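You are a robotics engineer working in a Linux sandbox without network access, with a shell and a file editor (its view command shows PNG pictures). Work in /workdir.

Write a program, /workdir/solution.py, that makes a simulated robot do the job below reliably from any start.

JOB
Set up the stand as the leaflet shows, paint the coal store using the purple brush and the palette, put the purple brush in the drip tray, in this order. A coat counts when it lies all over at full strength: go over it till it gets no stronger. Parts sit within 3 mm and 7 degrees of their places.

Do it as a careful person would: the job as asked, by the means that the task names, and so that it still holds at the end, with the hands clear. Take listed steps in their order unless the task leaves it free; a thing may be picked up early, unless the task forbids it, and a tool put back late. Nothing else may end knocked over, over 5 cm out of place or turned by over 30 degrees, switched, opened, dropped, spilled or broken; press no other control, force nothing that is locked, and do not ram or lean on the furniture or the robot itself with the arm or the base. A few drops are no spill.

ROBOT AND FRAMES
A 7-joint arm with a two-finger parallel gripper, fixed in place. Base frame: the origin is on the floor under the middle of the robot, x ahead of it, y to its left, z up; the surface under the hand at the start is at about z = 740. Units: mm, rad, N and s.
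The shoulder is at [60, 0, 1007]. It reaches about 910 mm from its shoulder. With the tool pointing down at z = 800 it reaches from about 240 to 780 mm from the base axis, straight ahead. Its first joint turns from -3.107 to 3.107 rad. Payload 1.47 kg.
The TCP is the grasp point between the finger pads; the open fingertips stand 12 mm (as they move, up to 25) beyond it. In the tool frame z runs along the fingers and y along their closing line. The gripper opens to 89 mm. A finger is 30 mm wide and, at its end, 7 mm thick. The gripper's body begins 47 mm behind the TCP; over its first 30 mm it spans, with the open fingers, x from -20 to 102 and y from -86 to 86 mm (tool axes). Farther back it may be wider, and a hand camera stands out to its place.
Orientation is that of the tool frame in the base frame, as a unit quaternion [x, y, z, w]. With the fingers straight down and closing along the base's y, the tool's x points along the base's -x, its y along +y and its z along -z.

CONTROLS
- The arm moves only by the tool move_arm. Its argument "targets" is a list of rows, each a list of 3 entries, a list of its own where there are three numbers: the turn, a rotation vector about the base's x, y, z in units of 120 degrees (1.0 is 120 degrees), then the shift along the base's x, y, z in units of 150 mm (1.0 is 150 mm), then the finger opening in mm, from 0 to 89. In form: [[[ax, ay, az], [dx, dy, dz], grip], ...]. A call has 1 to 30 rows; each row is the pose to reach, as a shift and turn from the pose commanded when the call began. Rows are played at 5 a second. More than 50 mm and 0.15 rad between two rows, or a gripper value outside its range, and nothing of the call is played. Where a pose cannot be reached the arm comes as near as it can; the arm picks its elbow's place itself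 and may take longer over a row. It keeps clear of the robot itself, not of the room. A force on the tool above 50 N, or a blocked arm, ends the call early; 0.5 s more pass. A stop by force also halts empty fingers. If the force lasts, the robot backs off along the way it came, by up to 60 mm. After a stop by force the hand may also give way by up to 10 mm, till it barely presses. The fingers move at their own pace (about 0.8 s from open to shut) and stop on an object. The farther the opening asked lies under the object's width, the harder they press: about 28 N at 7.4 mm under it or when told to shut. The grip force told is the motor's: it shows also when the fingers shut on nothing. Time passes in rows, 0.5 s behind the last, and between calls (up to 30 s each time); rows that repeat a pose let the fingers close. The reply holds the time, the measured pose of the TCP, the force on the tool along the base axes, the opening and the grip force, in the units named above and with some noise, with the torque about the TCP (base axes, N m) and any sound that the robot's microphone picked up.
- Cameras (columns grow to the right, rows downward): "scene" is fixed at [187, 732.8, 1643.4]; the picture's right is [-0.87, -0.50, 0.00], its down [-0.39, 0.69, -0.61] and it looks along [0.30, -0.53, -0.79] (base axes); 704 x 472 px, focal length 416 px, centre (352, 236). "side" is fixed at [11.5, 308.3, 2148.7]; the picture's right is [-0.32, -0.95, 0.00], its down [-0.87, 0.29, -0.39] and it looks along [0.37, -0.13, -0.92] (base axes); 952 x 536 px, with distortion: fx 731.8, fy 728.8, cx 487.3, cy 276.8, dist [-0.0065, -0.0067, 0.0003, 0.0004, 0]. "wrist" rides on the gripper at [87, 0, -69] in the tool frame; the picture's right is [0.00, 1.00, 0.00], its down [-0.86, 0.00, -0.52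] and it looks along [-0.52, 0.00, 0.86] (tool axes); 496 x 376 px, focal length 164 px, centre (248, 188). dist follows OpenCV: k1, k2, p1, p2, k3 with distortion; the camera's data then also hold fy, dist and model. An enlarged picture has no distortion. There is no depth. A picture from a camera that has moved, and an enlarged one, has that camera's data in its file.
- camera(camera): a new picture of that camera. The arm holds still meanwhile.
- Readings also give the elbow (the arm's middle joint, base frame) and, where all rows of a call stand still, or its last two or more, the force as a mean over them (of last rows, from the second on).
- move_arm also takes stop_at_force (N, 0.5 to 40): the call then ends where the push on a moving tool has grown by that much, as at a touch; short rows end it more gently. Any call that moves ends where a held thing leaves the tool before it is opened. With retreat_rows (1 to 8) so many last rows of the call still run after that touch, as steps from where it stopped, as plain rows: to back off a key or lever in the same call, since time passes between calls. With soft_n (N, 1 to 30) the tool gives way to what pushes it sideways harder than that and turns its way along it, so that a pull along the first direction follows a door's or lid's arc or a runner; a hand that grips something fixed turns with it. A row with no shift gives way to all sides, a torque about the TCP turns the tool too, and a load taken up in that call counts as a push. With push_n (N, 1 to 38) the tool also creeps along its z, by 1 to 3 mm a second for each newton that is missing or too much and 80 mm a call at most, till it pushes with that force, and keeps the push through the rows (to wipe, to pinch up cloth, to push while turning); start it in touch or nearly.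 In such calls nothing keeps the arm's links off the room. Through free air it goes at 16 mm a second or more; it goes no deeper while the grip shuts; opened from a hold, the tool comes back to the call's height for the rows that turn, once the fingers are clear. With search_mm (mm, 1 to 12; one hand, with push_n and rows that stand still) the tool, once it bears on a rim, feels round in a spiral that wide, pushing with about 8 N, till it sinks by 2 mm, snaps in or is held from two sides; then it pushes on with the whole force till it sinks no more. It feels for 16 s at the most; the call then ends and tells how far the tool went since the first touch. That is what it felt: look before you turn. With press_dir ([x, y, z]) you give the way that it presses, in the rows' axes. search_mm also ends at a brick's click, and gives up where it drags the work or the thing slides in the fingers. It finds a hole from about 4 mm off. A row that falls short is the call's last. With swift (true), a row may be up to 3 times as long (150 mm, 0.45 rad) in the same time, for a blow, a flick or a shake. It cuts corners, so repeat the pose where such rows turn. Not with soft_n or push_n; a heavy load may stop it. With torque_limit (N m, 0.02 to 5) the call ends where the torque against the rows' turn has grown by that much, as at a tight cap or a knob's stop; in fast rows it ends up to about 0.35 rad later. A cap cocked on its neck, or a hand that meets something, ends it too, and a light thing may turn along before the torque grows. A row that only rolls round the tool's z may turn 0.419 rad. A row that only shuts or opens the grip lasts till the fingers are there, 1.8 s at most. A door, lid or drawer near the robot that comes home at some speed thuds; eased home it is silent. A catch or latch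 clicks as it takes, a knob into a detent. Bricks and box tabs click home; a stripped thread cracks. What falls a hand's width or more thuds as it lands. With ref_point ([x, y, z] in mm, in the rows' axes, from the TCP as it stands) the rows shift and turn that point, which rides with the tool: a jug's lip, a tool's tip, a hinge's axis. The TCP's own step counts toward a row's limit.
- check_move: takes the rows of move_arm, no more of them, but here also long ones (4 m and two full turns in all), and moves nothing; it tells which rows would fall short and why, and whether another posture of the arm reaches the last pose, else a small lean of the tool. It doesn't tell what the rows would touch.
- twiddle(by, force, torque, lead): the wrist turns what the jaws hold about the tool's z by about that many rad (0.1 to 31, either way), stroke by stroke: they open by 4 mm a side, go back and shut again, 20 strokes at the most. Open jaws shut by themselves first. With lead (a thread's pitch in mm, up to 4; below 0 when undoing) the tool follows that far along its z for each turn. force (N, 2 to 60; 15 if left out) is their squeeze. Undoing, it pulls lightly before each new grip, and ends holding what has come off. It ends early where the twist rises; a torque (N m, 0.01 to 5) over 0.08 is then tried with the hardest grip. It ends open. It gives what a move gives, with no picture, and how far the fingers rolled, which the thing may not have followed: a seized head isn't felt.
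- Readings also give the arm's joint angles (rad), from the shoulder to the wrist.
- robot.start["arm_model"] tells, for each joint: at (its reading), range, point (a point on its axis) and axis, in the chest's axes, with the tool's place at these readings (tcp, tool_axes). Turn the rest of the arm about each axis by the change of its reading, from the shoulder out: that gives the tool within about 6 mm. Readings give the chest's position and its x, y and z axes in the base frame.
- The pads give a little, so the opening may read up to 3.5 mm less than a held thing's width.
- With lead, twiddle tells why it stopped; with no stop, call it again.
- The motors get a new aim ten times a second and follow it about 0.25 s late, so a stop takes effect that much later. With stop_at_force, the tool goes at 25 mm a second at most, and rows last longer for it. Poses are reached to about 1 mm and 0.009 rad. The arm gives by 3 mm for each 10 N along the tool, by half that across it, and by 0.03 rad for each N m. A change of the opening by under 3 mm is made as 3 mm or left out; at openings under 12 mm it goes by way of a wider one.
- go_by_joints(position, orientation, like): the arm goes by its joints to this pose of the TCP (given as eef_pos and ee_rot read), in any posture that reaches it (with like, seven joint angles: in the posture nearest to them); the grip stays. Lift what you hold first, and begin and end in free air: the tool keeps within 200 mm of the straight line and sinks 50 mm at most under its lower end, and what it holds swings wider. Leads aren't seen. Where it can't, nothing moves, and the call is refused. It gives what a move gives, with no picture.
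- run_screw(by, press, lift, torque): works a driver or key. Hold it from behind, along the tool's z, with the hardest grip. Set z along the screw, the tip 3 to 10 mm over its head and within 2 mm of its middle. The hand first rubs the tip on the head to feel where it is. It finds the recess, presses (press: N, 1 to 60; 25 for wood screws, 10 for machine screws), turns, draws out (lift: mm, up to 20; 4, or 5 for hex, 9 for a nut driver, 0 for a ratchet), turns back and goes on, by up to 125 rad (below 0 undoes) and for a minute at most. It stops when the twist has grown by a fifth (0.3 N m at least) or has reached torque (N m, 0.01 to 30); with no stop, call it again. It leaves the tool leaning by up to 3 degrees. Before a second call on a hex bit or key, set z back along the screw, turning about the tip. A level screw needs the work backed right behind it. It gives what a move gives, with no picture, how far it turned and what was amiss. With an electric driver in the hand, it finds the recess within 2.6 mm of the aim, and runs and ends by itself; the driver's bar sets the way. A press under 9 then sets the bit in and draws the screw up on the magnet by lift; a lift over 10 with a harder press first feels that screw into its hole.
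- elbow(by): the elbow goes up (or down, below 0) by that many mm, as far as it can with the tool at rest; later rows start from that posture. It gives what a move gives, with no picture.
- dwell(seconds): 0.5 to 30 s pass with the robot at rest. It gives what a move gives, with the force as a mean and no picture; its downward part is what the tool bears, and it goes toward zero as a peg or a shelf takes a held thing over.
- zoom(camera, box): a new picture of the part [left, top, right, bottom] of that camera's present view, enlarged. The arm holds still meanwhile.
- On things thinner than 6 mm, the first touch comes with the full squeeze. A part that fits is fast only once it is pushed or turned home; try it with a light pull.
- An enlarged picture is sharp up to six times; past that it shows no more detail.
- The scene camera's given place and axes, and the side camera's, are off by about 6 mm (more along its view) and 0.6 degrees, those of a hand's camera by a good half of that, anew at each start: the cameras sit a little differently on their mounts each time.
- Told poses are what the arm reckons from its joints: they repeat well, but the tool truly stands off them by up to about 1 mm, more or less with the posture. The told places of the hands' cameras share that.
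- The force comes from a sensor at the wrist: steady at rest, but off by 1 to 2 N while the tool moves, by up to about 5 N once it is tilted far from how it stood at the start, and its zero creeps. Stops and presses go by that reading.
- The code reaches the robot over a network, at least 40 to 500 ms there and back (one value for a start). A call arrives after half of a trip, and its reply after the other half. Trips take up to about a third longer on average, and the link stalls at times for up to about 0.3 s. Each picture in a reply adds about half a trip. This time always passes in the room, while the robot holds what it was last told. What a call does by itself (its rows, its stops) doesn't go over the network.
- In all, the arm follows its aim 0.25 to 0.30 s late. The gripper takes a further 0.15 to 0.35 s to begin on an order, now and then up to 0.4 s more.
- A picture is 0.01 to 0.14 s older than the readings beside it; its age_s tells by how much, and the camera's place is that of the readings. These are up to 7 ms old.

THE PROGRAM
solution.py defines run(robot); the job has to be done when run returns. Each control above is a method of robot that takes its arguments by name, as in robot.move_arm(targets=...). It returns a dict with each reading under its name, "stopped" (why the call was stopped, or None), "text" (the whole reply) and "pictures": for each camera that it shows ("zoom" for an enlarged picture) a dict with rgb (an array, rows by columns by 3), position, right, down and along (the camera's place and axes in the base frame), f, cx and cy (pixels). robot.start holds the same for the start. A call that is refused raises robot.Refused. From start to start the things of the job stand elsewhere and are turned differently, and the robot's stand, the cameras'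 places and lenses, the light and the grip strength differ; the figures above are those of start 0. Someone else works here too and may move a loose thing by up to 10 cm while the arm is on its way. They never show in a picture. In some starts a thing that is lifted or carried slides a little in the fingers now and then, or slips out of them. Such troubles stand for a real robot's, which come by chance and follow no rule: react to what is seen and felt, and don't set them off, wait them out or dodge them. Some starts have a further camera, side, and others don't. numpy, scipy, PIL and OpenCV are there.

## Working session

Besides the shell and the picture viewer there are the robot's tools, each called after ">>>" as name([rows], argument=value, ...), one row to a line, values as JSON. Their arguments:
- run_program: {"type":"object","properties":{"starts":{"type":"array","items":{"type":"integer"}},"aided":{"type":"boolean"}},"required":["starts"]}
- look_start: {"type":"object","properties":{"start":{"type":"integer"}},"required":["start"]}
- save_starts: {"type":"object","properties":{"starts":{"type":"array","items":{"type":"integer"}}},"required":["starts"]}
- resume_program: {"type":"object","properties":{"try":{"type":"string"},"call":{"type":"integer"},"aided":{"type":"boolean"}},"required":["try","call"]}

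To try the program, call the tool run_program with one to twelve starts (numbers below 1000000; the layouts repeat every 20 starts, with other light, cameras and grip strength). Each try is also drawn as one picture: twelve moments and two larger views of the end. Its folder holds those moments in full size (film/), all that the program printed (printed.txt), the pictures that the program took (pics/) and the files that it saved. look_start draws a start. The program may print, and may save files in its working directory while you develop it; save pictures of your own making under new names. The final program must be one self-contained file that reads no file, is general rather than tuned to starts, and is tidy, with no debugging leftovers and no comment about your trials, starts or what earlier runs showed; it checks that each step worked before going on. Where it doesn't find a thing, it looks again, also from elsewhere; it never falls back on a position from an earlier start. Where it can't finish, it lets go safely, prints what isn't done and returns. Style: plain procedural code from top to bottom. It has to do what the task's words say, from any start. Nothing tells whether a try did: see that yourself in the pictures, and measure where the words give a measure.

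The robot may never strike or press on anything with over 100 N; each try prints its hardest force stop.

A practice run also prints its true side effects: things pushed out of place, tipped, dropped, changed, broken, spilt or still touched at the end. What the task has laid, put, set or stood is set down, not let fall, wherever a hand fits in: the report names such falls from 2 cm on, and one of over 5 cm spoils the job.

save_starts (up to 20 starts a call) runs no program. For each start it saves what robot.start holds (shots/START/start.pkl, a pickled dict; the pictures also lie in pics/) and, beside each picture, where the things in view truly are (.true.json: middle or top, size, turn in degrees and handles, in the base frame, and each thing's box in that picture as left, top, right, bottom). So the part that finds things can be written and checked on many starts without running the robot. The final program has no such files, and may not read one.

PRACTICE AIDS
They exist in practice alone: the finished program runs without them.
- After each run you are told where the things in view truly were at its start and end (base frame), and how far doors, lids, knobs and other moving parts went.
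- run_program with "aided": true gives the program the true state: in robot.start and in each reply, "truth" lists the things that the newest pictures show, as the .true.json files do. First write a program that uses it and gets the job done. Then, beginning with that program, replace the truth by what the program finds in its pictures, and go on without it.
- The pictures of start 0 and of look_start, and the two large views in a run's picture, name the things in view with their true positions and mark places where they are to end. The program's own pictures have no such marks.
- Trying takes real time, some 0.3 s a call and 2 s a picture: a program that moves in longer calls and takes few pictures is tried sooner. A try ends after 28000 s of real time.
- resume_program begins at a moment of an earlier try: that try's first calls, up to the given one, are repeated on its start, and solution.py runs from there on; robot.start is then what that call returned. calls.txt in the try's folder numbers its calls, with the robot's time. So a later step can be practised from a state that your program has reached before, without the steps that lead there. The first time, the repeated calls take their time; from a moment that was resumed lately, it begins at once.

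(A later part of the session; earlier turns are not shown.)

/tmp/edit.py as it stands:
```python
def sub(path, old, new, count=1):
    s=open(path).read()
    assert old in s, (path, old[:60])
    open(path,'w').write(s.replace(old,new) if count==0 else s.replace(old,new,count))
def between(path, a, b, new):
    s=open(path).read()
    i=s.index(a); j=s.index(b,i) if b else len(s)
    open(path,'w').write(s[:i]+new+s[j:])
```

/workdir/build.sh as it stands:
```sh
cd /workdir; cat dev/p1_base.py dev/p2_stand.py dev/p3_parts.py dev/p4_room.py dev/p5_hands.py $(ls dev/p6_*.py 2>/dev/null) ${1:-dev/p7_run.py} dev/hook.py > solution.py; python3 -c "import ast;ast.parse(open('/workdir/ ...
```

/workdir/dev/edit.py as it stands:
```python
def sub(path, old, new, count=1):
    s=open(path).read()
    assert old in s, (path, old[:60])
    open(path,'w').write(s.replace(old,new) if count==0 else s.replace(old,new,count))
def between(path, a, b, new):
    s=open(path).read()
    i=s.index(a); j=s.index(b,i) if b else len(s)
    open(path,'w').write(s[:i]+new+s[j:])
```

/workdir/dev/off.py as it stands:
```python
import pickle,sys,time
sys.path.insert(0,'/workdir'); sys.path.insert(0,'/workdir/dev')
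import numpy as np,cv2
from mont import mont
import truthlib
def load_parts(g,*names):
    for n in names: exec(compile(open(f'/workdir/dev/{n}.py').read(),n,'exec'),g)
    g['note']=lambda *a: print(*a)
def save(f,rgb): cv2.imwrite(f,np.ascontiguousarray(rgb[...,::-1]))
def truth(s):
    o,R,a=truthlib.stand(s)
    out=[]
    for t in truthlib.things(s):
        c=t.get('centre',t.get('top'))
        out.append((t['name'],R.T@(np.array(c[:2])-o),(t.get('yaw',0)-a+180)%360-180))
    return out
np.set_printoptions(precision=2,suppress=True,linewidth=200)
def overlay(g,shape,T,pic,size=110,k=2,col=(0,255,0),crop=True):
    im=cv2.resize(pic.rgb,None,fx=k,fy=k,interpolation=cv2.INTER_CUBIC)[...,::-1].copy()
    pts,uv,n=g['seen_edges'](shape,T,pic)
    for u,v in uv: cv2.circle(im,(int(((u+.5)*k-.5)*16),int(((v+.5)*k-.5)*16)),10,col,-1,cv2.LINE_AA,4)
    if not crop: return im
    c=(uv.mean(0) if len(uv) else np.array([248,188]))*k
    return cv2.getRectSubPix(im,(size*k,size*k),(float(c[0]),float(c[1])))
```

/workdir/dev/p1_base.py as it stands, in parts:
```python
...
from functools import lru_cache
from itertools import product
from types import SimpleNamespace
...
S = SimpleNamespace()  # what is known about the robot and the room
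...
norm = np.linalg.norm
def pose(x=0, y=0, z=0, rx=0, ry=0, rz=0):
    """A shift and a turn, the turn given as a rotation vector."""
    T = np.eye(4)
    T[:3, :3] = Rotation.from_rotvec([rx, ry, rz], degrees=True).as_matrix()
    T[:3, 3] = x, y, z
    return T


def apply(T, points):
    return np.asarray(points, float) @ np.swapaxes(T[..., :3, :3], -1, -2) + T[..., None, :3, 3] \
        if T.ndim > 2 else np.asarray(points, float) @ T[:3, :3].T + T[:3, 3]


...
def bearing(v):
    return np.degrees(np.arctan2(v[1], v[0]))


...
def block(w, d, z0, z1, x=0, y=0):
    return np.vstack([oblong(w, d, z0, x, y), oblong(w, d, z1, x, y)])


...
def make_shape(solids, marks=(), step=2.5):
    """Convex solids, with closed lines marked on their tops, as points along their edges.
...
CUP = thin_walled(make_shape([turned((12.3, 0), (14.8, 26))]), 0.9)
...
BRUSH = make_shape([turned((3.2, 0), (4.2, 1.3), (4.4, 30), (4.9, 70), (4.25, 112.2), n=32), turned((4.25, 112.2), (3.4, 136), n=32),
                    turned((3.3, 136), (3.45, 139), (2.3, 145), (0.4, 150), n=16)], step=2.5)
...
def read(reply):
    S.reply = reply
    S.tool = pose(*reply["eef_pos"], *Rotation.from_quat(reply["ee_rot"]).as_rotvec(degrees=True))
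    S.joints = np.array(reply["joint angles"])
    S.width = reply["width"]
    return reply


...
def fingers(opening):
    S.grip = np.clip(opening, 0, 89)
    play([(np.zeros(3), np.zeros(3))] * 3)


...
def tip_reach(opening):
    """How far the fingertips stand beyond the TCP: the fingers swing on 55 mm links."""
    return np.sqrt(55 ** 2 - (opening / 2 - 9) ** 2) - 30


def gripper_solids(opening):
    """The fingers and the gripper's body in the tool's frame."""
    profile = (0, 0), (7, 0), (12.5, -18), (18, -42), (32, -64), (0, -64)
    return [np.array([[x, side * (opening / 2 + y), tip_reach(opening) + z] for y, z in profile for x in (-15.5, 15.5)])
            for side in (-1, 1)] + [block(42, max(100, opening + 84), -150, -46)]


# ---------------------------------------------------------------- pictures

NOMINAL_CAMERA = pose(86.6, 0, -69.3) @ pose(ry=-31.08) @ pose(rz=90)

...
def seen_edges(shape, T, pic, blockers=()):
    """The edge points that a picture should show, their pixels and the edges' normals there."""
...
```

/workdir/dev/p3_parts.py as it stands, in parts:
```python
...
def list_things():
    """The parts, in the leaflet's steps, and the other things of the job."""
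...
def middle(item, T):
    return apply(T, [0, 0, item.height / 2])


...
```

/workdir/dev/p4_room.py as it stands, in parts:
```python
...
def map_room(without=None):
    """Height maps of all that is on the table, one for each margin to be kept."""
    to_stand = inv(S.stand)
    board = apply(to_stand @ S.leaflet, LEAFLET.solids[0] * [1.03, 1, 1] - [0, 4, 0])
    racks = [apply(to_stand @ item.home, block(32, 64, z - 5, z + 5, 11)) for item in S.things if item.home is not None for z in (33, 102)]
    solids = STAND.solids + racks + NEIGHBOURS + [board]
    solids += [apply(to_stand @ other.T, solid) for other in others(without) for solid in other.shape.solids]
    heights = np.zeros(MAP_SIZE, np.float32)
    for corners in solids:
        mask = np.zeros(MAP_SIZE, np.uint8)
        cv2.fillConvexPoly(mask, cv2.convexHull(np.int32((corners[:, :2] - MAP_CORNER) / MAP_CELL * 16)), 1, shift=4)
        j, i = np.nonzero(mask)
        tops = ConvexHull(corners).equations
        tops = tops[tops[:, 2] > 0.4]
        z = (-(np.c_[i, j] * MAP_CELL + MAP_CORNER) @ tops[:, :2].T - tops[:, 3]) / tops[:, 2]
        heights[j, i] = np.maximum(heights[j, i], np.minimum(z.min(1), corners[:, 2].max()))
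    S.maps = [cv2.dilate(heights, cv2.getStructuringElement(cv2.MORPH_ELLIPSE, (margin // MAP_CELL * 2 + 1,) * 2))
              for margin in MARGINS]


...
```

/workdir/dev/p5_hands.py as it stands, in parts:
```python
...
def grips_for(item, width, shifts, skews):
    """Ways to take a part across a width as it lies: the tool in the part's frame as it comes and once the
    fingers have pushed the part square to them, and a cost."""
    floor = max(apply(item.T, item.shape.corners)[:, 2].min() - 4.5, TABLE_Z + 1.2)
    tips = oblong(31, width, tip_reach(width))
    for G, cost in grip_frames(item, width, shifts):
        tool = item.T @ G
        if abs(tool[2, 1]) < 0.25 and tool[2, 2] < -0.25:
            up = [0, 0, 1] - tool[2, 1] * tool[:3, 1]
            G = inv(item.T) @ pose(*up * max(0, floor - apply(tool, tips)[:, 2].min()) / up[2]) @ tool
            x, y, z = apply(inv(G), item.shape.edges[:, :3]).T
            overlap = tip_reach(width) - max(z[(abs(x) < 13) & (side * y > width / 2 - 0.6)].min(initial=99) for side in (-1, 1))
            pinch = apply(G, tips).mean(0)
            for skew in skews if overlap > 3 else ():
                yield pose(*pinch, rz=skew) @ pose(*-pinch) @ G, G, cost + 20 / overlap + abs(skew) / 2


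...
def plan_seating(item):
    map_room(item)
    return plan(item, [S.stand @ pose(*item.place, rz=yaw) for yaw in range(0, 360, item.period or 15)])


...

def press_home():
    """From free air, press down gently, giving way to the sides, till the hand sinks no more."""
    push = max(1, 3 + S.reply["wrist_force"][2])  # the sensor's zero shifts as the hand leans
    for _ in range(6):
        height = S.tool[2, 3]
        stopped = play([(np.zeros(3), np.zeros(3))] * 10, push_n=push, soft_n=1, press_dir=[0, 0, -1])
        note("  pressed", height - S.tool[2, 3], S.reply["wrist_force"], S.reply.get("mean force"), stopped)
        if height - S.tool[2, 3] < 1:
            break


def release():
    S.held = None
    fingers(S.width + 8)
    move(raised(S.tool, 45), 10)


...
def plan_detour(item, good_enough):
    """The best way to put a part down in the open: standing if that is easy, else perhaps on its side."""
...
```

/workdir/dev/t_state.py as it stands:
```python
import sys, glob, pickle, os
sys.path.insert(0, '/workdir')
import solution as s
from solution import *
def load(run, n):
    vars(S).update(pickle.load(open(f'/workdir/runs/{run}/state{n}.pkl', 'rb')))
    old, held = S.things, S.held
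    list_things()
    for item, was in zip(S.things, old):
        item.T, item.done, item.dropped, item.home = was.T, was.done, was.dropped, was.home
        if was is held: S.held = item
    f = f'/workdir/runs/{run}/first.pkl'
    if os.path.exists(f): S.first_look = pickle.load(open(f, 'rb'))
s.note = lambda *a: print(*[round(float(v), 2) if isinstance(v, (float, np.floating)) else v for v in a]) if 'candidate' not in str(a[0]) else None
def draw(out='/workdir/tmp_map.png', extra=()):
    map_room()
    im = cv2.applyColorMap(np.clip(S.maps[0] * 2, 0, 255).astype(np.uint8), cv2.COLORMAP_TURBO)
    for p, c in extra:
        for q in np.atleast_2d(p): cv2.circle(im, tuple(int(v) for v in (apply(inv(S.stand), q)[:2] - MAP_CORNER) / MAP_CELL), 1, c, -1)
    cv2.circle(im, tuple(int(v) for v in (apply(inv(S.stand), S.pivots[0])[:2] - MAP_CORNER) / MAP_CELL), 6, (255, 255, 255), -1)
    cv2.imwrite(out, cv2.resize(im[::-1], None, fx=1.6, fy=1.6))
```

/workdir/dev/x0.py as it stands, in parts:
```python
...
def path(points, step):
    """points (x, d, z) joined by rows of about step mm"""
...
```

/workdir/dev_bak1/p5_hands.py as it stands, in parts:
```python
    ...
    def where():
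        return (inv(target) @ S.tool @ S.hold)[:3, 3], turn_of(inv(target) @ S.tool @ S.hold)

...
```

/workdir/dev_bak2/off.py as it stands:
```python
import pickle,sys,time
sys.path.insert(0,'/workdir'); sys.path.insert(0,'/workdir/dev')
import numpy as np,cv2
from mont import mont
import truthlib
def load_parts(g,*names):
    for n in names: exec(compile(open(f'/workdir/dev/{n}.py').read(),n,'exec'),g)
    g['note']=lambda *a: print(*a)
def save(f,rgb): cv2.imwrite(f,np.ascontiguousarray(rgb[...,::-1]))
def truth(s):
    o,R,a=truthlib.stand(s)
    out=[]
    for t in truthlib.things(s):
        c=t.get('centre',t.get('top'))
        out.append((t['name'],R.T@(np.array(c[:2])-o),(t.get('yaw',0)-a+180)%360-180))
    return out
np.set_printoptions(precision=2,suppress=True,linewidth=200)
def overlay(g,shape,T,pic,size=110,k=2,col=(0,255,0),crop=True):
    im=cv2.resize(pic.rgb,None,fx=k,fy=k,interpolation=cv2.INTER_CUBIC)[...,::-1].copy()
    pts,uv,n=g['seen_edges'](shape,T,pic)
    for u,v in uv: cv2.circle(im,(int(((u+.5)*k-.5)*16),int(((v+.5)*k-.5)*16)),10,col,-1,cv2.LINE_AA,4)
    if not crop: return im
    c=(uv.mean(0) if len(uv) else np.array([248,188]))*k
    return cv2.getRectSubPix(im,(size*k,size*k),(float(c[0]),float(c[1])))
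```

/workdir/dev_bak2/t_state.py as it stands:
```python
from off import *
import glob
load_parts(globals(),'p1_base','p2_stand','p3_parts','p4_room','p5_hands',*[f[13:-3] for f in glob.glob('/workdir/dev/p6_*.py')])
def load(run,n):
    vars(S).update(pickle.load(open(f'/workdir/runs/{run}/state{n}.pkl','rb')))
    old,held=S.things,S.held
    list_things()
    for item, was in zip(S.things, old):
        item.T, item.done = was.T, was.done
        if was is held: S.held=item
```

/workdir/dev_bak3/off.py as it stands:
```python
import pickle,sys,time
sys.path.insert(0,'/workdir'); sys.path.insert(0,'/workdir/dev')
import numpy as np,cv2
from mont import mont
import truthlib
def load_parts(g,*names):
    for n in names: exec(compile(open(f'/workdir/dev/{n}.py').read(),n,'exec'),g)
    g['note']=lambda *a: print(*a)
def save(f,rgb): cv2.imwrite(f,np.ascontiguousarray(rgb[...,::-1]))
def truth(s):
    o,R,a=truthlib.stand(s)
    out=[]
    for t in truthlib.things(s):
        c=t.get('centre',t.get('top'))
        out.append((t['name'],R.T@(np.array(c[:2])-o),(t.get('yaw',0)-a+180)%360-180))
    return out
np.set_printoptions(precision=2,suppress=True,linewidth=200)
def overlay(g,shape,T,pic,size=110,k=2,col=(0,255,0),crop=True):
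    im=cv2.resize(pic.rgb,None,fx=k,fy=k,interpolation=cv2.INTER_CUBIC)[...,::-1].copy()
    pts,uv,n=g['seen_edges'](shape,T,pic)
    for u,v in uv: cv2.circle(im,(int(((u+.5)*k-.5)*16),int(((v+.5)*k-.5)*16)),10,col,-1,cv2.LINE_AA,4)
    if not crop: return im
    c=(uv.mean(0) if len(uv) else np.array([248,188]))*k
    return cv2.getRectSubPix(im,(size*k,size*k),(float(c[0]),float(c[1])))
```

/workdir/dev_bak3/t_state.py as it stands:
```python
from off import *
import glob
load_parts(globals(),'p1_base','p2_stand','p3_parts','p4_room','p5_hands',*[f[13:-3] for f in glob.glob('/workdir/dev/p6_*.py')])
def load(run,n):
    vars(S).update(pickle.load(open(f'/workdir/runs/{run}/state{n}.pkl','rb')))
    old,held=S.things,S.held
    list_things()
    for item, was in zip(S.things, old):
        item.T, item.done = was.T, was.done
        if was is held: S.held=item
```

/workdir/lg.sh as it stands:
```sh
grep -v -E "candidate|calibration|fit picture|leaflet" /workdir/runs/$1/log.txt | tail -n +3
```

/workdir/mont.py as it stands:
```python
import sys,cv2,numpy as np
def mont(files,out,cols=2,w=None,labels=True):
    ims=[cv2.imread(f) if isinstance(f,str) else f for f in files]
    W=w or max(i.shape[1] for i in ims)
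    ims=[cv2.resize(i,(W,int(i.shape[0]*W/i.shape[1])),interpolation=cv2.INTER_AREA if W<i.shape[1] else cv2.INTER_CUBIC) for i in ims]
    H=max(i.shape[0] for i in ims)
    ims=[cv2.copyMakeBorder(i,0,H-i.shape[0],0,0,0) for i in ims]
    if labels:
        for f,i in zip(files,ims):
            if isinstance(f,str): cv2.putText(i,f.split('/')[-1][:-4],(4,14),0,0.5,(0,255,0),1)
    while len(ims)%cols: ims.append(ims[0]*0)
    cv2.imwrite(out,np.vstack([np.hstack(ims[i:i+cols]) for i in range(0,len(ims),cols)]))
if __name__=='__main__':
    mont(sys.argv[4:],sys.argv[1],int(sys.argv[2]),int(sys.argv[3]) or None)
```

>>> resume_program(try="041_start26", call=750, aided=true)

```text
start 26: the program ran to its end; ended at 1346 s after 6 calls; force stops 0; side effects: none; picture: runs/042_start26/film.png
truly, at the start (base frame, mm): stubby brown paint pot middle [195.0, 406.0, 775.0], turned -95.0 degrees; stubby red paint pot middle [596.0, 333.0, 775.0], turned 61.0 degrees; stubby cream paint pot middle [117.0, 407.0, 775.0], turned -135.0 degrees; stubby grey paint pot middle [451.0, 536.0, 775.0], turned 16.0 degrees; thimble cup middle [280.0, 198.0, 753.0], turned 80.0 degrees; thimble cup middle [606.0, 131.0, 753.0], turned 73.0 degrees; brush washing beaker middle [271.0, 454.0, 764.0], turned 136.0 degrees; dabbing sponge middle [397.0, 504.0, 755.0], turned -171.0 degrees; wooden painting handle middle [520.0, 7.0, 768.0], turned -70.0 degrees; model cradle middle [712.0, 112.0, 747.0], turned 46.0 degrees; coal store middle [675.0, 224.0, 774.0], turned -28.0 degrees; palette middle [584.0, -30.0, 749.0], turned 81.0 degrees; red round brush middle [290.0, 250.0, 756.0], turned 46.0 degrees; red round brush middle [320.0, 280.0, 756.0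], turned 46.0 degrees; purple brush middle [465.0, 134.0, 756.0], turned 46.0 degrees; drip tray top [414.0, 102.0, 744.0], turned -45.0 degrees
truly, at the end (base frame, mm): stubby brown paint pot middle [450.0, 386.0, 783.0], turned -96.0 degrees; stubby red paint pot middle [493.0, 344.0, 783.0], turned 136.0 degrees; stubby cream paint pot middle [535.0, 302.0, 783.0], turned -119.0 degrees; stubby grey paint pot middle [577.0, 260.0, 783.0], turned 16.0 degrees; thimble cup middle [350.0, 337.0, 767.0], turned 95.0 degrees; thimble cup middle [383.0, 370.0, 767.0], turned -100.0 degrees; brush washing beaker middle [412.0, 309.0, 776.0], turned 121.0 degrees; dabbing sponge middle [419.0, 418.0, 769.0], turned 135.0 degrees; wooden painting handle middle [448.0, 257.0, 773.0], turned -137.0 degrees; model cradle middle [448.0, 257.0, 800.0], turned -47.0 degrees; coal store middle [449.0, 257.0, 837.0], turned -47.0 degrees; palette middle [500.0, 222.0, 765.0], turned 135.0 degrees; red round brush middle [537.0, 162.0, 819.0], turned 91.0 degrees; red round brush middle [577.0, 202.0, 819.0], turned 102.0 degrees; purple brush middle [414.0, 101.0, 749.0], turned 43.0 degrees; drip tray top [414.0, 101.0, 744.0], turned -45.0 degrees
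start 9.6 [402.9, 115.2, 769.4] [0.0, 0.0, 0.8]
1342.2 17.3 0.0 [0.7, 0.3, 1.1] clock: 1342.2
eef_pos: [403.1, 115.3, 769.7]
ee_rot: [0.924, -0.384, 0.002, -0.002]
wrist_force: [0.7, 0.3, 1.1]
mean force: [0.42, 0.17, 0.86]
wrist_torque: [0.01, 0.04, -0.01]
width: 17.3
grasp_force: 0.0
joint angles: [0.04, 0.07, 0.276, 2.646, -0.044, 0.422, 1.14]
elbow: [130.0, 17.0, 1295.9]
jo
1343.3 17.3 0.3
1344.4 17.3 0.5
1346.1 17.3 0.0 [0.1, 0.0, 0.0] clock: 1346.1
eef_pos: [402.1, 115.1, 805.7]
ee_rot: [0.924, -0.383, 0.002, -0.002]
wrist_force: [0.1, 0.0, 0.0]
wrist_torque: [0.01, 0.03, -0.02]
width: 17.3
grasp_force: 0.0
joint angles: [0.044, -0.054, 0.284, 2.637, 0.031, 0.55, 1.087]
elbow: [94.0, 15.9, 1302.0]
joints allow a turn about the to
```

```bash
cd /workdir && cat > solution.py <<'EOF'
def run(robot):
    z = [[0, 0, 0], [0, 0, 0]]
    r = robot.move_arm(targets=[z + [17.6]] * 3)
    print(r["clock"], r["width"], r["grasp_force"], r["wrist_force"])
    r = robot.move_arm(targets=[[[0, 0, 0], [0, 0, k * 0.06], 17.6] for k in (1, 2, 3, 4, 5, 5)])
    print(r["clock"], r["width"], r["grasp_force"], r["wrist_force"])
    r = robot.move_arm(targets=[[[0, 0, 0], [0, 0, k * 0.1], 17.6] for k in (1, 2, 3, 4, 5, 5)])
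    for a, b in ((2, 17.6), (2, 13.5), (17.6, 9), (9, 13), (13, 17)):
        r = robot.move_arm(targets=[z + [a]] * 8)
        out = [r["width"]]
        for k in range(3):
            r = robot.move_arm(targets=[[[0, 0, 0], [0, 0, 0.01], b]])
            out.append((r["clock"], r["width"]))
        print(a, b, out)
EOF
python3 - <<'EOF'
import json,glob
for f in sorted(glob.glob('/workdir/runs/041_start26/pics/*.json'))[-3:]: print(f, open(f).read()[:400].replace('\n',''))
EOF
python3 mont.py tmp_m.png 2 700 runs/041_start26/pics/809_zoom.png $(ls runs/042_start26/pics/*zoom.png | tail -2)
```

```text
/workdir/runs/041_start26/pics/803_zoom.json {"position": [465.7, 54.7, 908.5], "right": [-0.7075, -0.7067, 0.0015], "down": [-0.6064, 0.6083, 0.5121], "along": [-0.3628, 0.3613, -0.859], "f": 302.9, "cx": 247.8, "cy": 269.4, "age_s": 0.104}
/workdir/runs/041_start26/pics/805_zoom.json {"position": [464.5, 53.6, 873.8], "right": [-0.7071, -0.7071, -0.0059], "down": [-0.6076, 0.6034, 0.5166], "along": [-0.3616, 0.3689, -0.8562], "f": 282.3, "cx": 244.9, "cy": 205.6, "age_s": 0.133}
/workdir/runs/041_start26/pics/809_zoom.json {"position": [464.6, 53.4, 884.3], "right": [-0.7078, -0.7064, -0.0054], "down": [-0.6067, 0.6038, 0.5171], "along": [-0.3619, 0.3693, -0.8559], "f": 332.3, "cx": 247.2, "cy": 250.6, "age_s": 0.123}
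```

>>> resume_program(try="041_start26", call=750, aided=true)

```text
start 26: the program ran to its end; ended at 1373 s after 23 calls; force stops 0; side effects: none; picture: runs/043_start26/film.png
truly, at the start (base frame, mm): stubby brown paint pot middle [195.0, 406.0, 775.0], turned -95.0 degrees; stubby red paint pot middle [596.0, 333.0, 775.0], turned 61.0 degrees; stubby cream paint pot middle [117.0, 407.0, 775.0], turned -135.0 degrees; stubby grey paint pot middle [451.0, 536.0, 775.0], turned 16.0 degrees; thimble cup middle [280.0, 198.0, 753.0], turned 80.0 degrees; thimble cup middle [606.0, 131.0, 753.0], turned 73.0 degrees; brush washing beaker middle [271.0, 454.0, 764.0], turned 136.0 degrees; dabbing sponge middle [397.0, 504.0, 755.0], turned -171.0 degrees; wooden painting handle middle [520.0, 7.0, 768.0], turned -70.0 degrees; model cradle middle [712.0, 112.0, 747.0], turned 46.0 degrees; coal store middle [675.0, 224.0, 774.0], turned -28.0 degrees; palette middle [584.0, -30.0, 749.0], turned 81.0 degrees; red round brush middle [290.0, 250.0, 756.0], turned 46.0 degrees; red round brush middle [320.0, 280.0, 756.0], turned 46.0 degrees; purple brush middle [465.0, 134.0, 756.0], turned 46.0 degrees; drip tray top [414.0, 102.0, 744.0], turned -45.0 degrees
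truly, at the end (base frame, mm): stubby brown paint pot middle [450.0, 386.0, 783.0], turned -96.0 degrees; stubby red paint pot middle [493.0, 344.0, 783.0], turned 136.0 degrees; stubby cream paint pot middle [535.0, 302.0, 783.0], turned -119.0 degrees; stubby grey paint pot middle [577.0, 260.0, 783.0], turned 16.0 degrees; thimble cup middle [350.0, 337.0, 767.0], turned 95.0 degrees; thimble cup middle [383.0, 370.0, 767.0], turned -100.0 degrees; brush washing beaker middle [412.0, 309.0, 776.0], turned 121.0 degrees; dabbing sponge middle [419.0, 418.0, 769.0], turned 135.0 degrees; wooden painting handle middle [448.0, 257.0, 773.0], turned -137.0 degrees; model cradle middle [448.0, 257.0, 800.0], turned -47.0 degrees; coal store middle [449.0, 257.0, 837.0], turned -47.0 degrees; palette middle [500.0, 222.0, 765.0], turned 135.0 degrees; red round brush middle [537.0, 162.0, 819.0], turned 91.0 degrees; red round brush middle [577.0, 202.0, 819.0], turned 102.0 degrees; purple brush middle [414.0, 101.0, 749.0], turned 43.0 degrees; drip tray top [414.0, 101.0, 744.0], turned -45.0 degrees
1342.2 17.3 0.0 [0.7, 0.3, 1.1]
1344.1 17.3 0.1 [0.2, 0.0, -0.1]
2 17.6 [2.9, (1349.9, 17.6), (1350.7, 17.6), (1351.5, 17.6)]
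2 13.5 [1.6, (1355.5, 13.4), (1356.3, 13.4), (1357.1, 13.4)]
17.6 9 [17.6, (1361.1, 9.0), (1362.0, 9.0), (1362.8, 9.0)]
9 13 [9.0, (1366.4, 12.8), (1367.2, 12.8), (1368.0, 12.8)]
13 17 [12.8, (1371.6, 16.6), (1372.4, 16.6), (1373.2, 16.6)]
```

View /workdir/tmp_m.png

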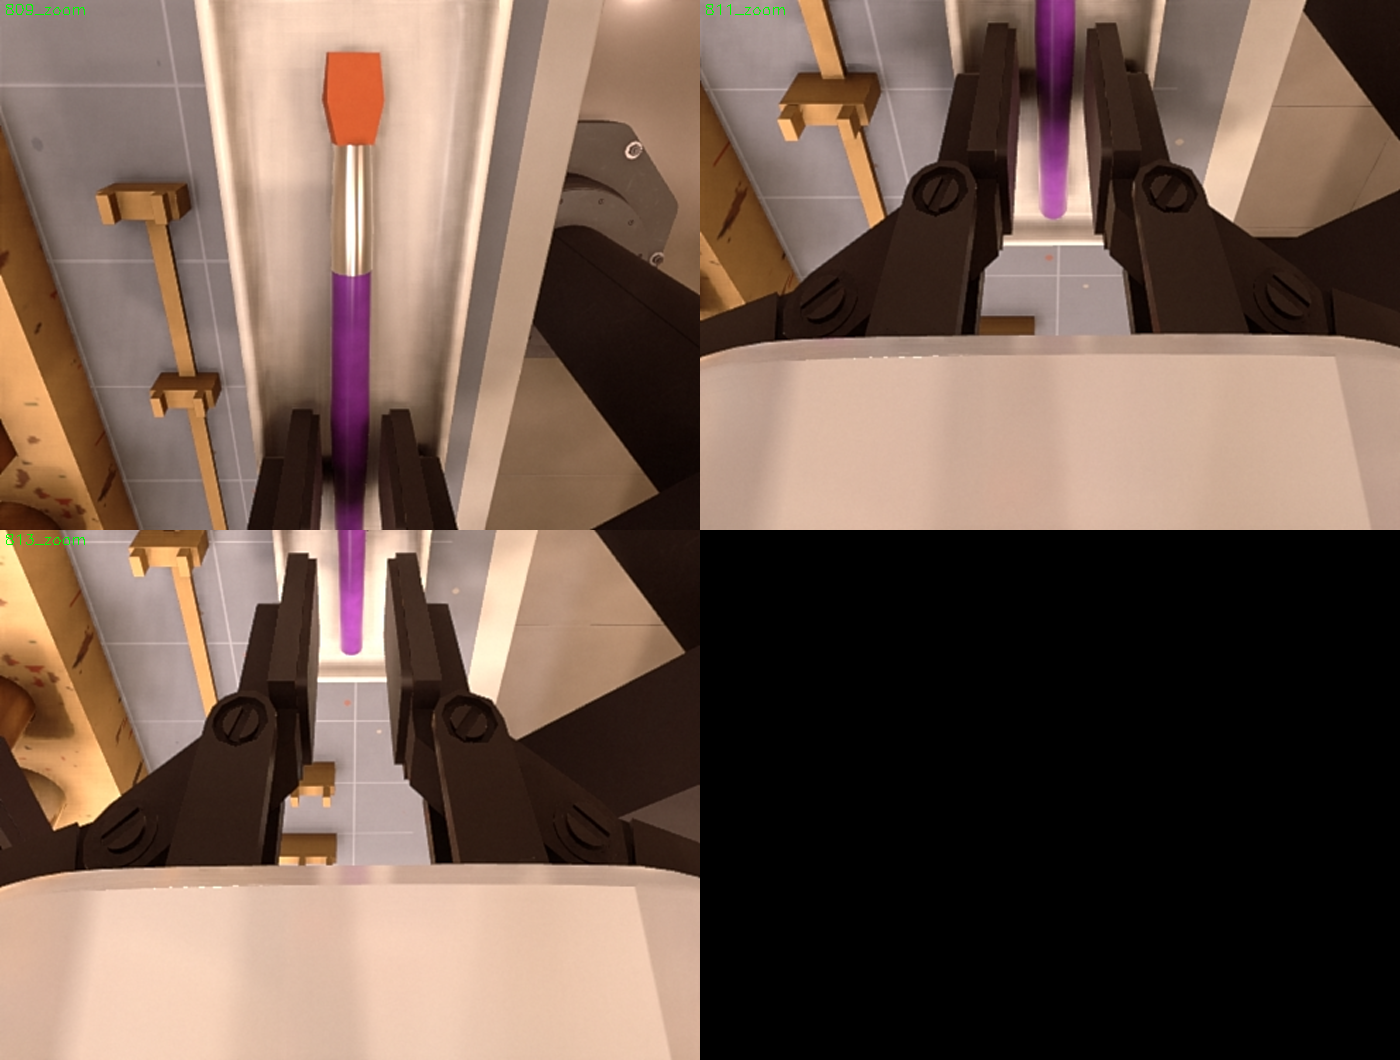

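```bash
cd /workdir && python3 - <<'EOF'
import sys; sys.path.insert(0,'dev')
from edit import *
between('dev/p1_base.py','    profile = (0, 0), (7, 0), (12.5','\n\n# ---------------------------------------------------------------- pictures','''    profile = (15.5, 0, 0), (15.5, 7, 0), (6, 14, -8), (15.5, 32, -64), (15.5, 0, -64)
    return [np.array([[end * x, side * (opening / 2 + y), tip_reach(opening) + z] for x, y, z in profile for end in (-1, 1)])
            for side in (-1, 1)] + [block(42, max(100, opening + 84), -150, -46)]
''')
sub('dev/p5_hands.py','''def release():
    S.held = None
    fingers(S.width + 8)''','''def release(spare=8):
    S.held = None
    fingers(S.width + spare)''')
sub('dev/p5_hands.py','''        press_home()
    release()
    item.T = place''','''        press_home()
    release(4 if item.shape is BRUSH else 8)  # opened wider, the fingers would jam in the drip tray
    item.T = place''')
EOF
sh build.sh; sh lg.sh 041_start27 | grep -A14 "slipped" | cut -c1-200; grep CHECKPOINT runs/041_start27/log.txt | tail -9; grep "AT thimble" runs/041_start27/log.txt | tail -3
```

```text
[329.0] TROUBLE the thimble cup slipped out of the fingers
[336.6] CHECKPOINT 196 1
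[362.7] plan palette 3.07 tilt 0.0 at [ 0.    0.   31.67] width 42 56 place [ 62. -32.  16.] 180.0
[362.7] plan palette 3.07 tilt 0.0 at [ 0.    0.   31.67] width 42 56 place [ 62. -32.  16.] 180.0
[397.5] travel 8 rows, height 336.4 joints [ 0.1   0.45 -0.    1.82  0.    0.87 -0.39] planned [ 0.09  0.45 -0.    1.81 -0.    0.88 -0.38]
[397.5] confirm palette 0.89 [ 0.21 -0.09 -0.1 ] [ 0.    0.   -0.24]
[397.5]    neighbour handle 0.9 221 236
[397.5]    neighbour cradle 0.98 237 183
[401.4] confirm palette 0.85 [0.14 0.36 0.1 ] [0.   0.   0.02]
[405.2] gripped 42.0 27.7 [-0.2, -0.1, 0.4]
[412.4] travel 23 rows, height 90.8 joints [ 0.35  0.24  0.22  2.19 -0.09  0.72 -0.15] planned [ 0.56  0.23 -0.    2.19 -0.    0.72 -0.22]
[412.4] hold [0.92 0.79 0.8  0.79 0.23 0.79 0.77] 0
[412.4]    moved [-0.02  0.32 -0.11] [ 0.01 -0.08  0.07] 42.0
[412.4] stand here 0.99 [-0.03  0.18  0.03]
[415.1]   free [-0.4, -0.1, -0.3] None
[425.1] CHECKPOINT 253 0
[470.3] CHECKPOINT 274 0
[519.6] CHECKPOINT 295 0
[558.1] CHECKPOINT 300 1
[594.7] CHECKPOINT 305 2
[631.2] CHECKPOINT 310 3
[675.2] CHECKPOINT 328 4
[711.7] CHECKPOINT 333 5
[748.2] CHECKPOINT 338 6
[302.3]       AT thimble cup [-126.87   -9.84   27.96] tilt 0 hand [-125.95  -11.61   47.36]
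[327.2]       AT thimble cup [-101.33  -96.09   14.96] tilt 84 hand [-125.48  -55.73   95.16]
```

```bash
cd /workdir/dev && cat > t_c27.py <<'EOF'
from t_state import *
load('041_start27',300); S.reply={}
cup=[p for p in S.parts if p.shape is CUP and not p.done][0]
print((inv(S.stand)@cup.T).round(2), apply(inv(S.stand),middle(cup,cup.T)))
draw(extra=[(apply(cup.T,[0,0,26]),(0,0,255))])
im=cv2.imread('/workdir/tmp_map.png'); h,w=im.shape[:2]
cv2.imwrite('/workdir/tmp_map.png',cv2.resize(im[h//2-140:h//2+260,w//2-300:w//2+200],None,fx=1.6,fy=1.6))
EOF
python3 t_c27.py; cd ..; ls runs/041_start27/pics | grep png | tail -30 | head -8 | tr '\n' ' '; python3 mont.py tmp_m.png 3 560 tmp_map.png $(ls runs/041_start27/pics/*zoom.png | tail -24 | sed -n '3p;4p;9p;10p;11p')
```

```text
[[ -0.01   1.    -0.08 -98.47]
 [ -0.09  -0.08  -0.99 -84.83]
 [ -1.    -0.     0.09  12.42]
 [  0.     0.     0.     1.  ]] [-99.54 -97.73  13.56]
265_zoom.png 266_zoom.png 267_zoom.png 268_zoom.png 272_zoom.png 273_zoom.png 275_zoom.png 280_zoom.png 
```

View /workdir/tmp_m.png

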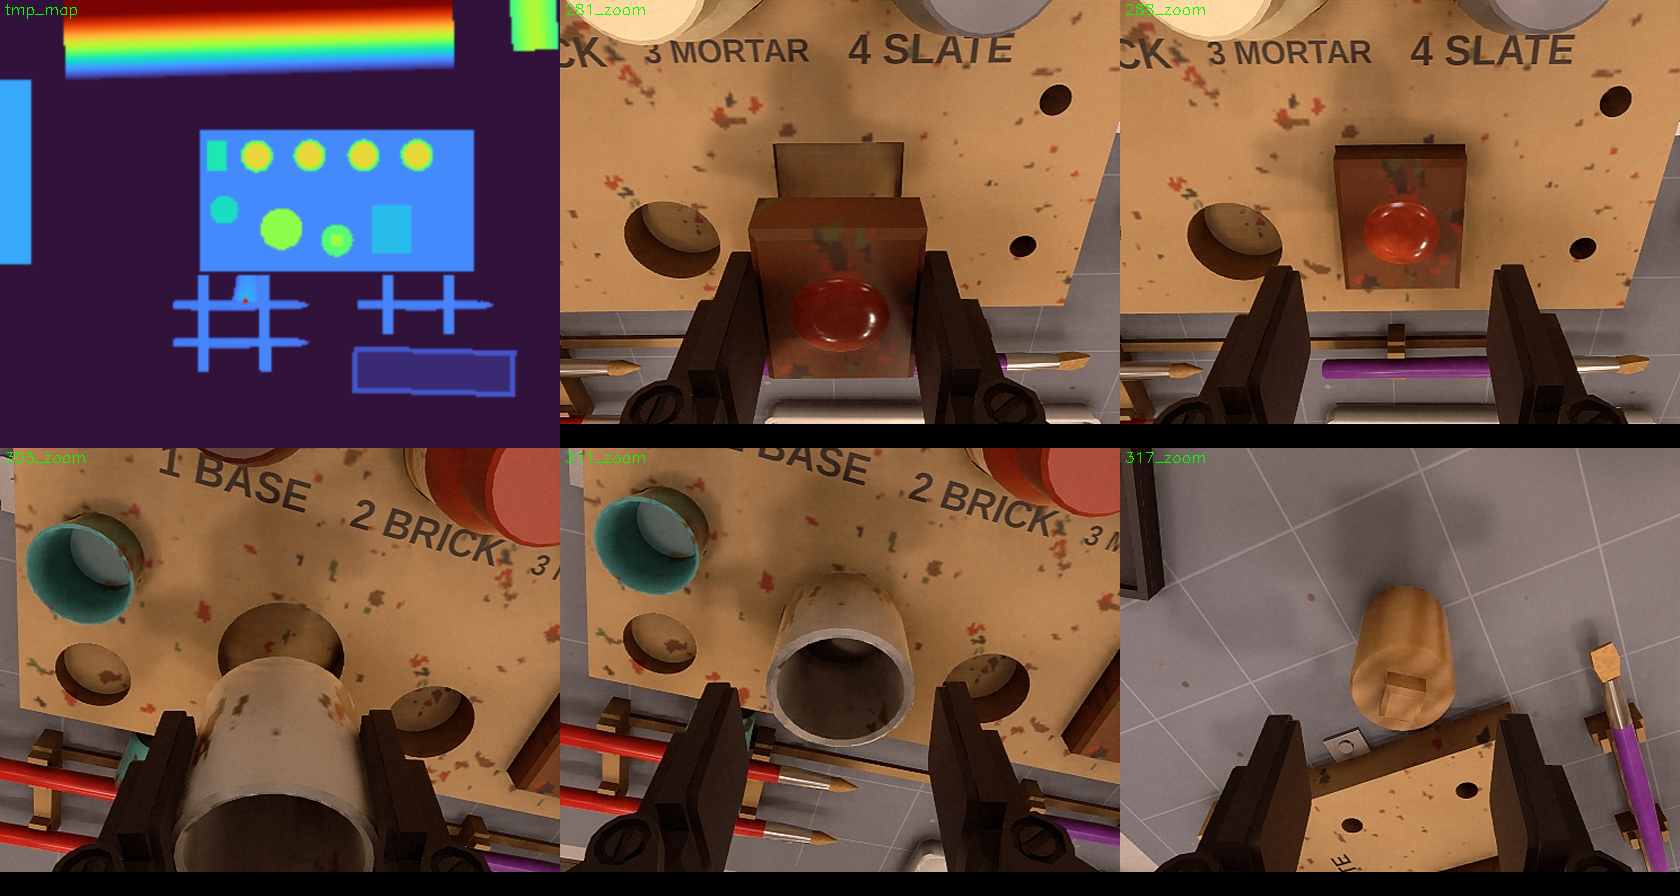

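```bash
cd /workdir/dev && cat > t_rack.py <<'EOF'
from t_state import *
S.reply={}; list_things()
fs=sorted(glob.glob('/workdir/runs/041_start2[0-5]/fit*_red_brush.jpg'))+sorted(glob.glob('/workdir/runs/041_start2[0-5]/fit*_purple_brush.jpg'))
ims=[]; ds=[]
for f in fs:
    d=pickle.load(open(f.split('_red')[0].split('_purple')[0]+'.pkl','rb'))
    if not d['held'] and abs((inv(d['stand'])@d['T'])[2,3]-16)<2 and abs(d['T'][2,2])<.2: ds.append((f,d))
print(len(ds))
sel=[ds[i] for i in (0,1,3,7,11,17)]+[ds[-1],ds[-3],ds[-6]]
pickle.dump(sel,open('/tmp/rack.pkl','wb'))
for f,d in sel:
    print(f[14:],(inv(d['stand'])@d['T'])[:3,2:].T.round(1).tolist(), apply(inv(d['stand']),d['pic'].frame[:3,3]).round())
    ims.append(d['pic'].rgb)
cv2.imwrite('/workdir/tmp_m.png',np.vstack([np.hstack(ims[i:i+3]) for i in range(0,9,3)])[...,::-1])
EOF
python3 t_rack.py
```

```text
36
041_start20/fit070_red_brush.jpg [[1.0, 0.0, 0.0], [-182.8, -159.1, 15.8]] [-124. -161.  230.]
041_start20/fit071_red_brush.jpg [[1.0, 0.0, -0.0], [-183.1, -159.2, 16.0]] [-126. -159.  167.]
041_start20/fit076_red_brush.jpg [[1.0, -0.0, -0.0], [-183.1, -117.7, 16.8]] [   3. -117.   71.]
041_start21/fit071_red_brush.jpg [[1.0, -0.0, -0.0], [-182.5, -118.4, 16.0]] [  -5. -121.   68.]
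041_start22/fit066_red_brush.jpg [[1.0, 0.0, -0.0], [-181.3, -117.4, 17.4]] [  -0. -119.   70.]
041_start24/fit062_red_brush.jpg [[1.0, 0.0, -0.0], [-182.6, -159.8, 15.6]] [-127. -131.  164.]
041_start25/fit086_purple_brush.jpg [[1.0, -0.0, 0.0], [23.7, -118.1, 16.8]] [ 149. -120.  152.]
041_start24/fit075_purple_brush.jpg [[1.0, -0.0, 0.0], [23.4, -117.9, 16.3]] [ 170. -118.  123.]
041_start23/fit080_purple_brush.jpg [[1.0, -0.0, 0.0], [23.9, -117.6, 15.6]] [ 127. -146.  213.]
```

View /workdir/tmp_m.png

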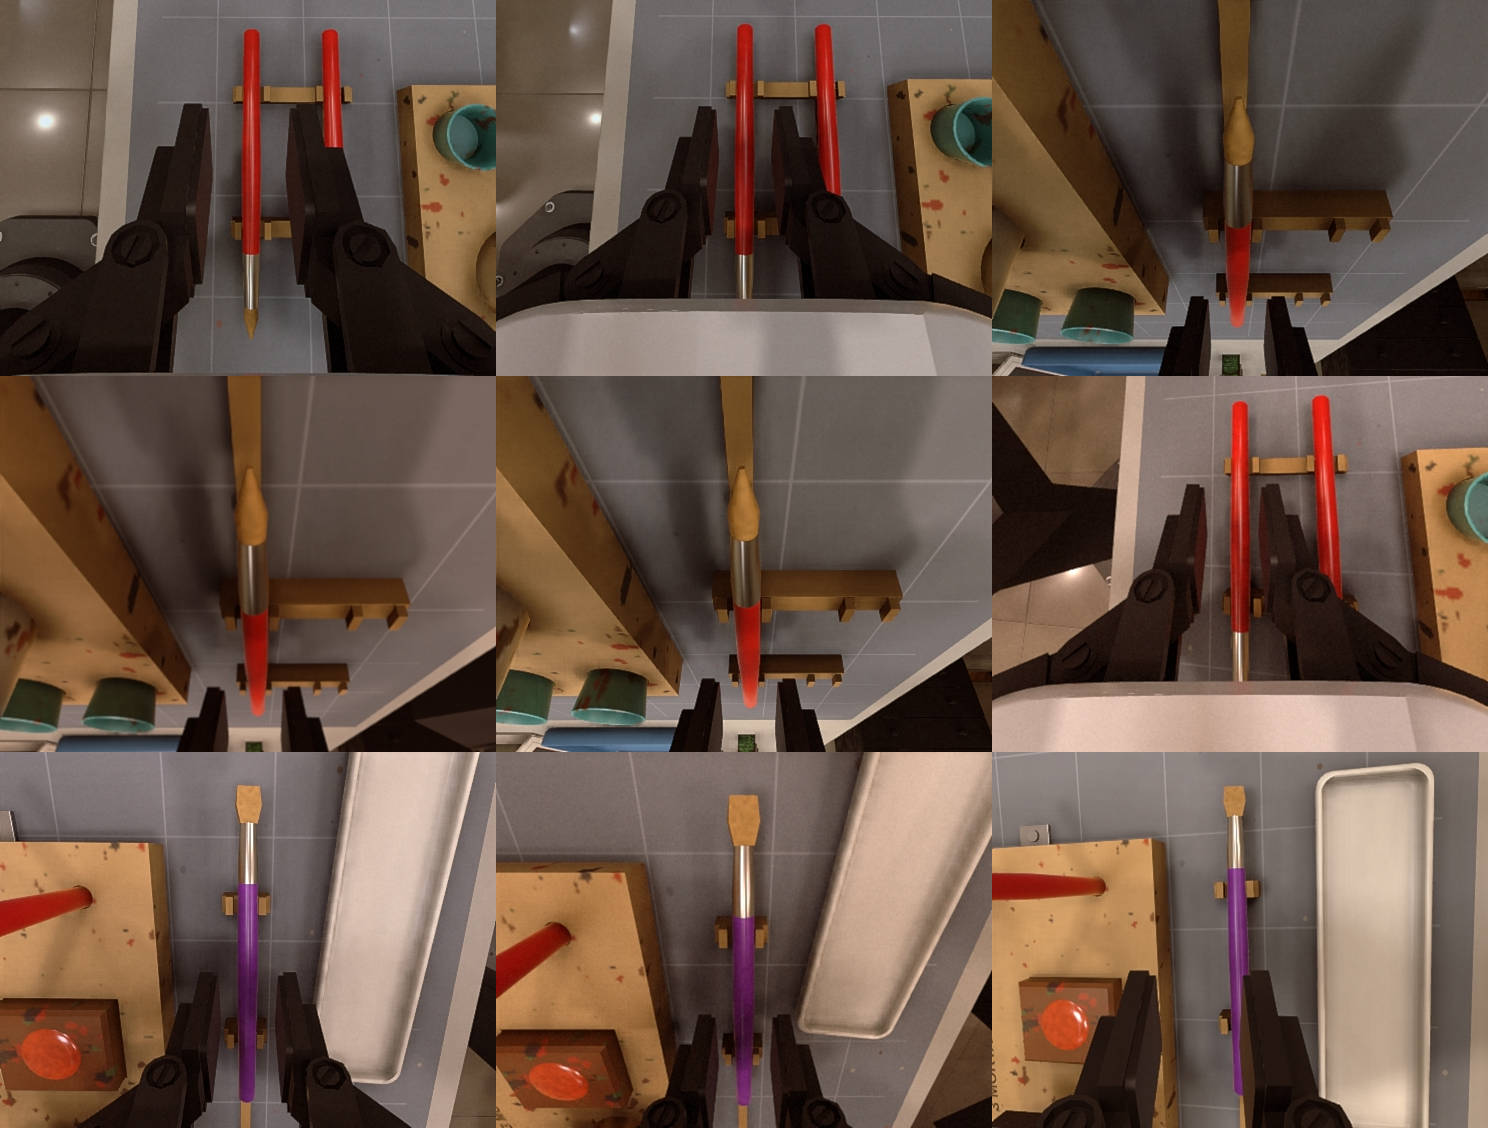

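```bash
cd /workdir && python3 - <<'EOF'
import sys; sys.path.insert(0,'dev')
from edit import *
sub('dev/p1_base.py','from itertools import product','from itertools import combinations, product')
sub('dev/p4_room.py','''    racks = [apply(to_stand @ item.home, block(32, 64, z - 5, z + 5, 11)) for item in S.things if item.home is not None for z in (33, 102)]
''','''    racks = [apply(to_stand @ item.home, block(32, 23, z - 5, z + 5, 11)) for item in S.things if item.home is not None for z in (33, 102)]
    racks += [np.minimum(np.vstack([a, b]), [np.inf, np.inf, 12]) for a, b in combinations(racks, 2) if norm(a[0] - b[0]) < 50]
''')
EOF
sh build.sh; cd dev; cat > t_c27.py <<'EOF'
from t_state import *
import time
load('041_start27',300); S.reply={}
cup=[p for p in S.parts if p.shape is CUP and not p.done][0]
t=time.time()
print(plan_seating(cup).cost, plan_detour(cup,False).cost, time.time()-t)
sel=pickle.load(open('/tmp/rack.pkl','rb'))
ims=[]
for f,d in [sel[i] for i in (1,2,5,6,7,8)]:
    im=d['pic'].rgb.copy()
    for z in (33,102):
        sh=make_shape([block(21,23,z-5,z+5,5.5)],step=1.5)
        F=pose(*d['T'][:3,3],rz=bearing(d['T'][:,2]))@pose(ry=90)
        for u,v in seen_edges(sh,F,d['pic'])[1]: im[int(v+.5),int(u+.5)]=(0,255,0)
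    ims.append(im)
cv2.imwrite('/workdir/tmp_m.png',np.vstack([np.hstack(ims[i:i+3]) for i in range(0,6,3)])[...,::-1])
EOF
python3 t_c27.py
```

```text
inf inf 50.68487811088562
```

View /workdir/tmp_m.png

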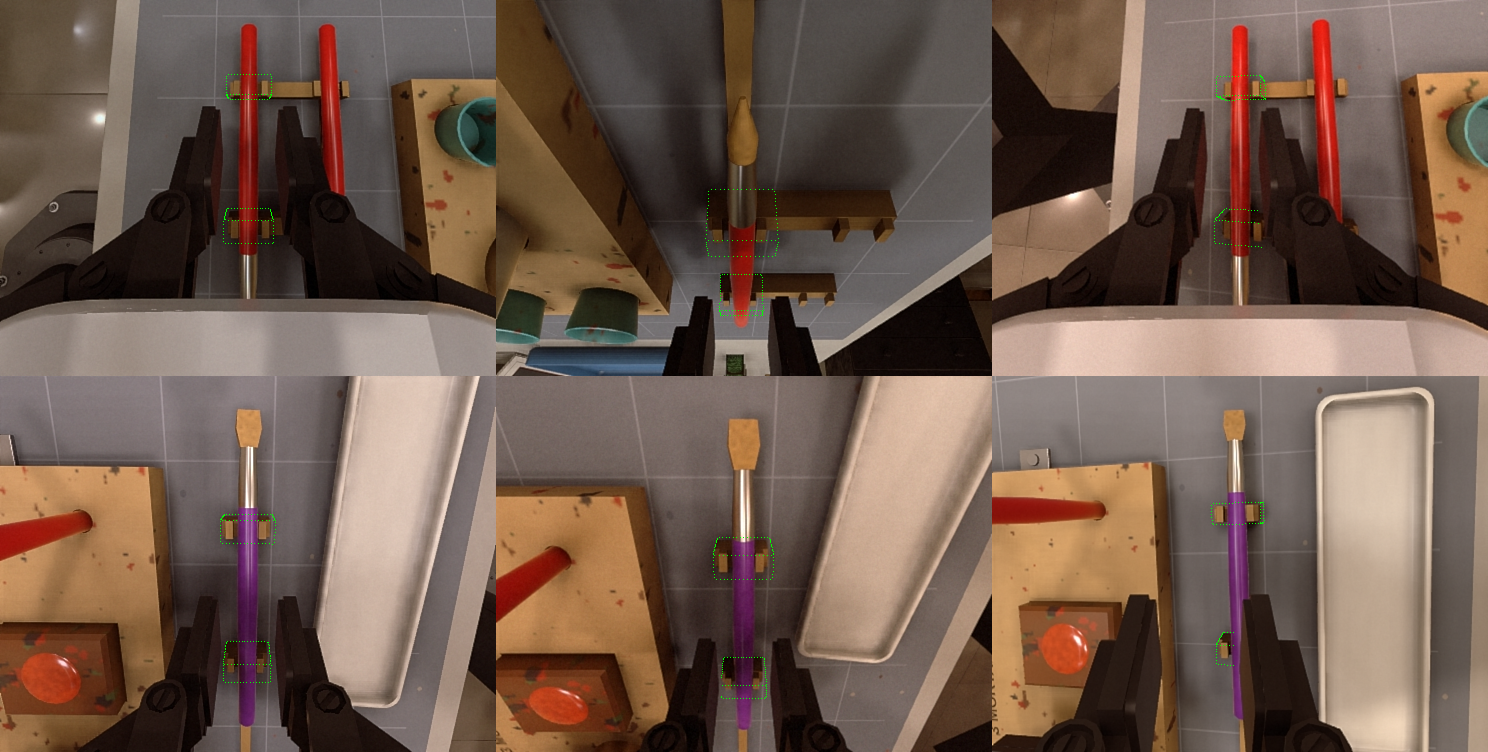

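```bash
cd /workdir && python3 - <<'EOF'
import sys; sys.path.insert(0,'dev')
from edit import *
sub('dev/p4_room.py','block(32, 23, z - 5, z + 5, 11)','block(30, 22, z - 4.5, z + 4.5, 12)')
sub('dev/p5_hands.py','''            overlap = tip_reach(width) - max(z[(abs(x) < 13) & (side * y > width / 2 - 0.6)].min(initial=99) for side in (-1, 1))
''','''            facing = abs(item.shape.edges[:, 6:12].reshape(-1, 2, 3) @ G[:3, 1]).max(1) > 0.98
            touched = (abs(x) < 13) & (abs(y) > width / 2 - np.where(facing, 2.5, 0.6))
            overlap = tip_reach(width) - max(z[touched & (side * y > 0)].min(initial=99) for side in (-1, 1))
''')
EOF
sh build.sh; cd dev; cat > t_c27.py <<'EOF'
from t_state import *
import time, cProfile, pstats
load('041_start27',300); S.reply={}
cup=[p for p in S.parts if p.shape is CUP and not p.done][0]
t=time.time()
cProfile.run('print(plan_seating(cup).cost, plan_detour(cup,False).cost, time.time()-t)','/tmp/prof')
pstats.Stats('/tmp/prof').sort_stats('cumtime').print_stats(16)
EOF
python3 t_c27.py | cut -c1-150
```

```text
inf inf 51.323867082595825
Mon Dec 28 00:02:29 2026    /tmp/prof

         2457006 function calls (2456994 primitive calls) in 51.324 seconds

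   Ordered by: cumulative time
   List reduced from 223 to 16 due to restriction <16>

   ncalls  tottime  percall  cumtime  percall filename:lineno(function)
        1    0.000    0.000   51.324   51.324 {built-in method builtins.exec}
        1    0.000    0.000   51.324   51.324 <string>:1(<module>)
        1    0.000    0.000   50.098   50.098 /workdir/solution.py:1254(plan_detour)
        4    0.008    0.002   50.097   12.524 /workdir/solution.py:1063(plan_fetching)
        5    0.110    0.022   49.923    9.985 /workdir/solution.py:1037(plan)
       20    0.087    0.004   44.144    2.207 /workdir/solution.py:989(posture_costs)
      368    6.679    0.018   37.671    0.102 /workdir/solution.py:889(room)
  372/360    0.038    0.000   20.682    0.057 {built-in method builtins.sum}
     2208   19.561    0.009   20.630    0.009 /workdir/solution.py:893(<genexpr>)
    33943    6.523    0.000    6.537    0.000 /workdir/solution.py:38(apply)
       14    0.564    0.040    6.209    0.443 /workdir/solution.py:177(inverse)
     6488    0.762    0.000    5.183    0.001 /workdir/solution.py:1018(grips_for)
      704    0.004    0.000    3.125    0.004 {method 'clip' of 'numpy.ndarray' objects}
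```

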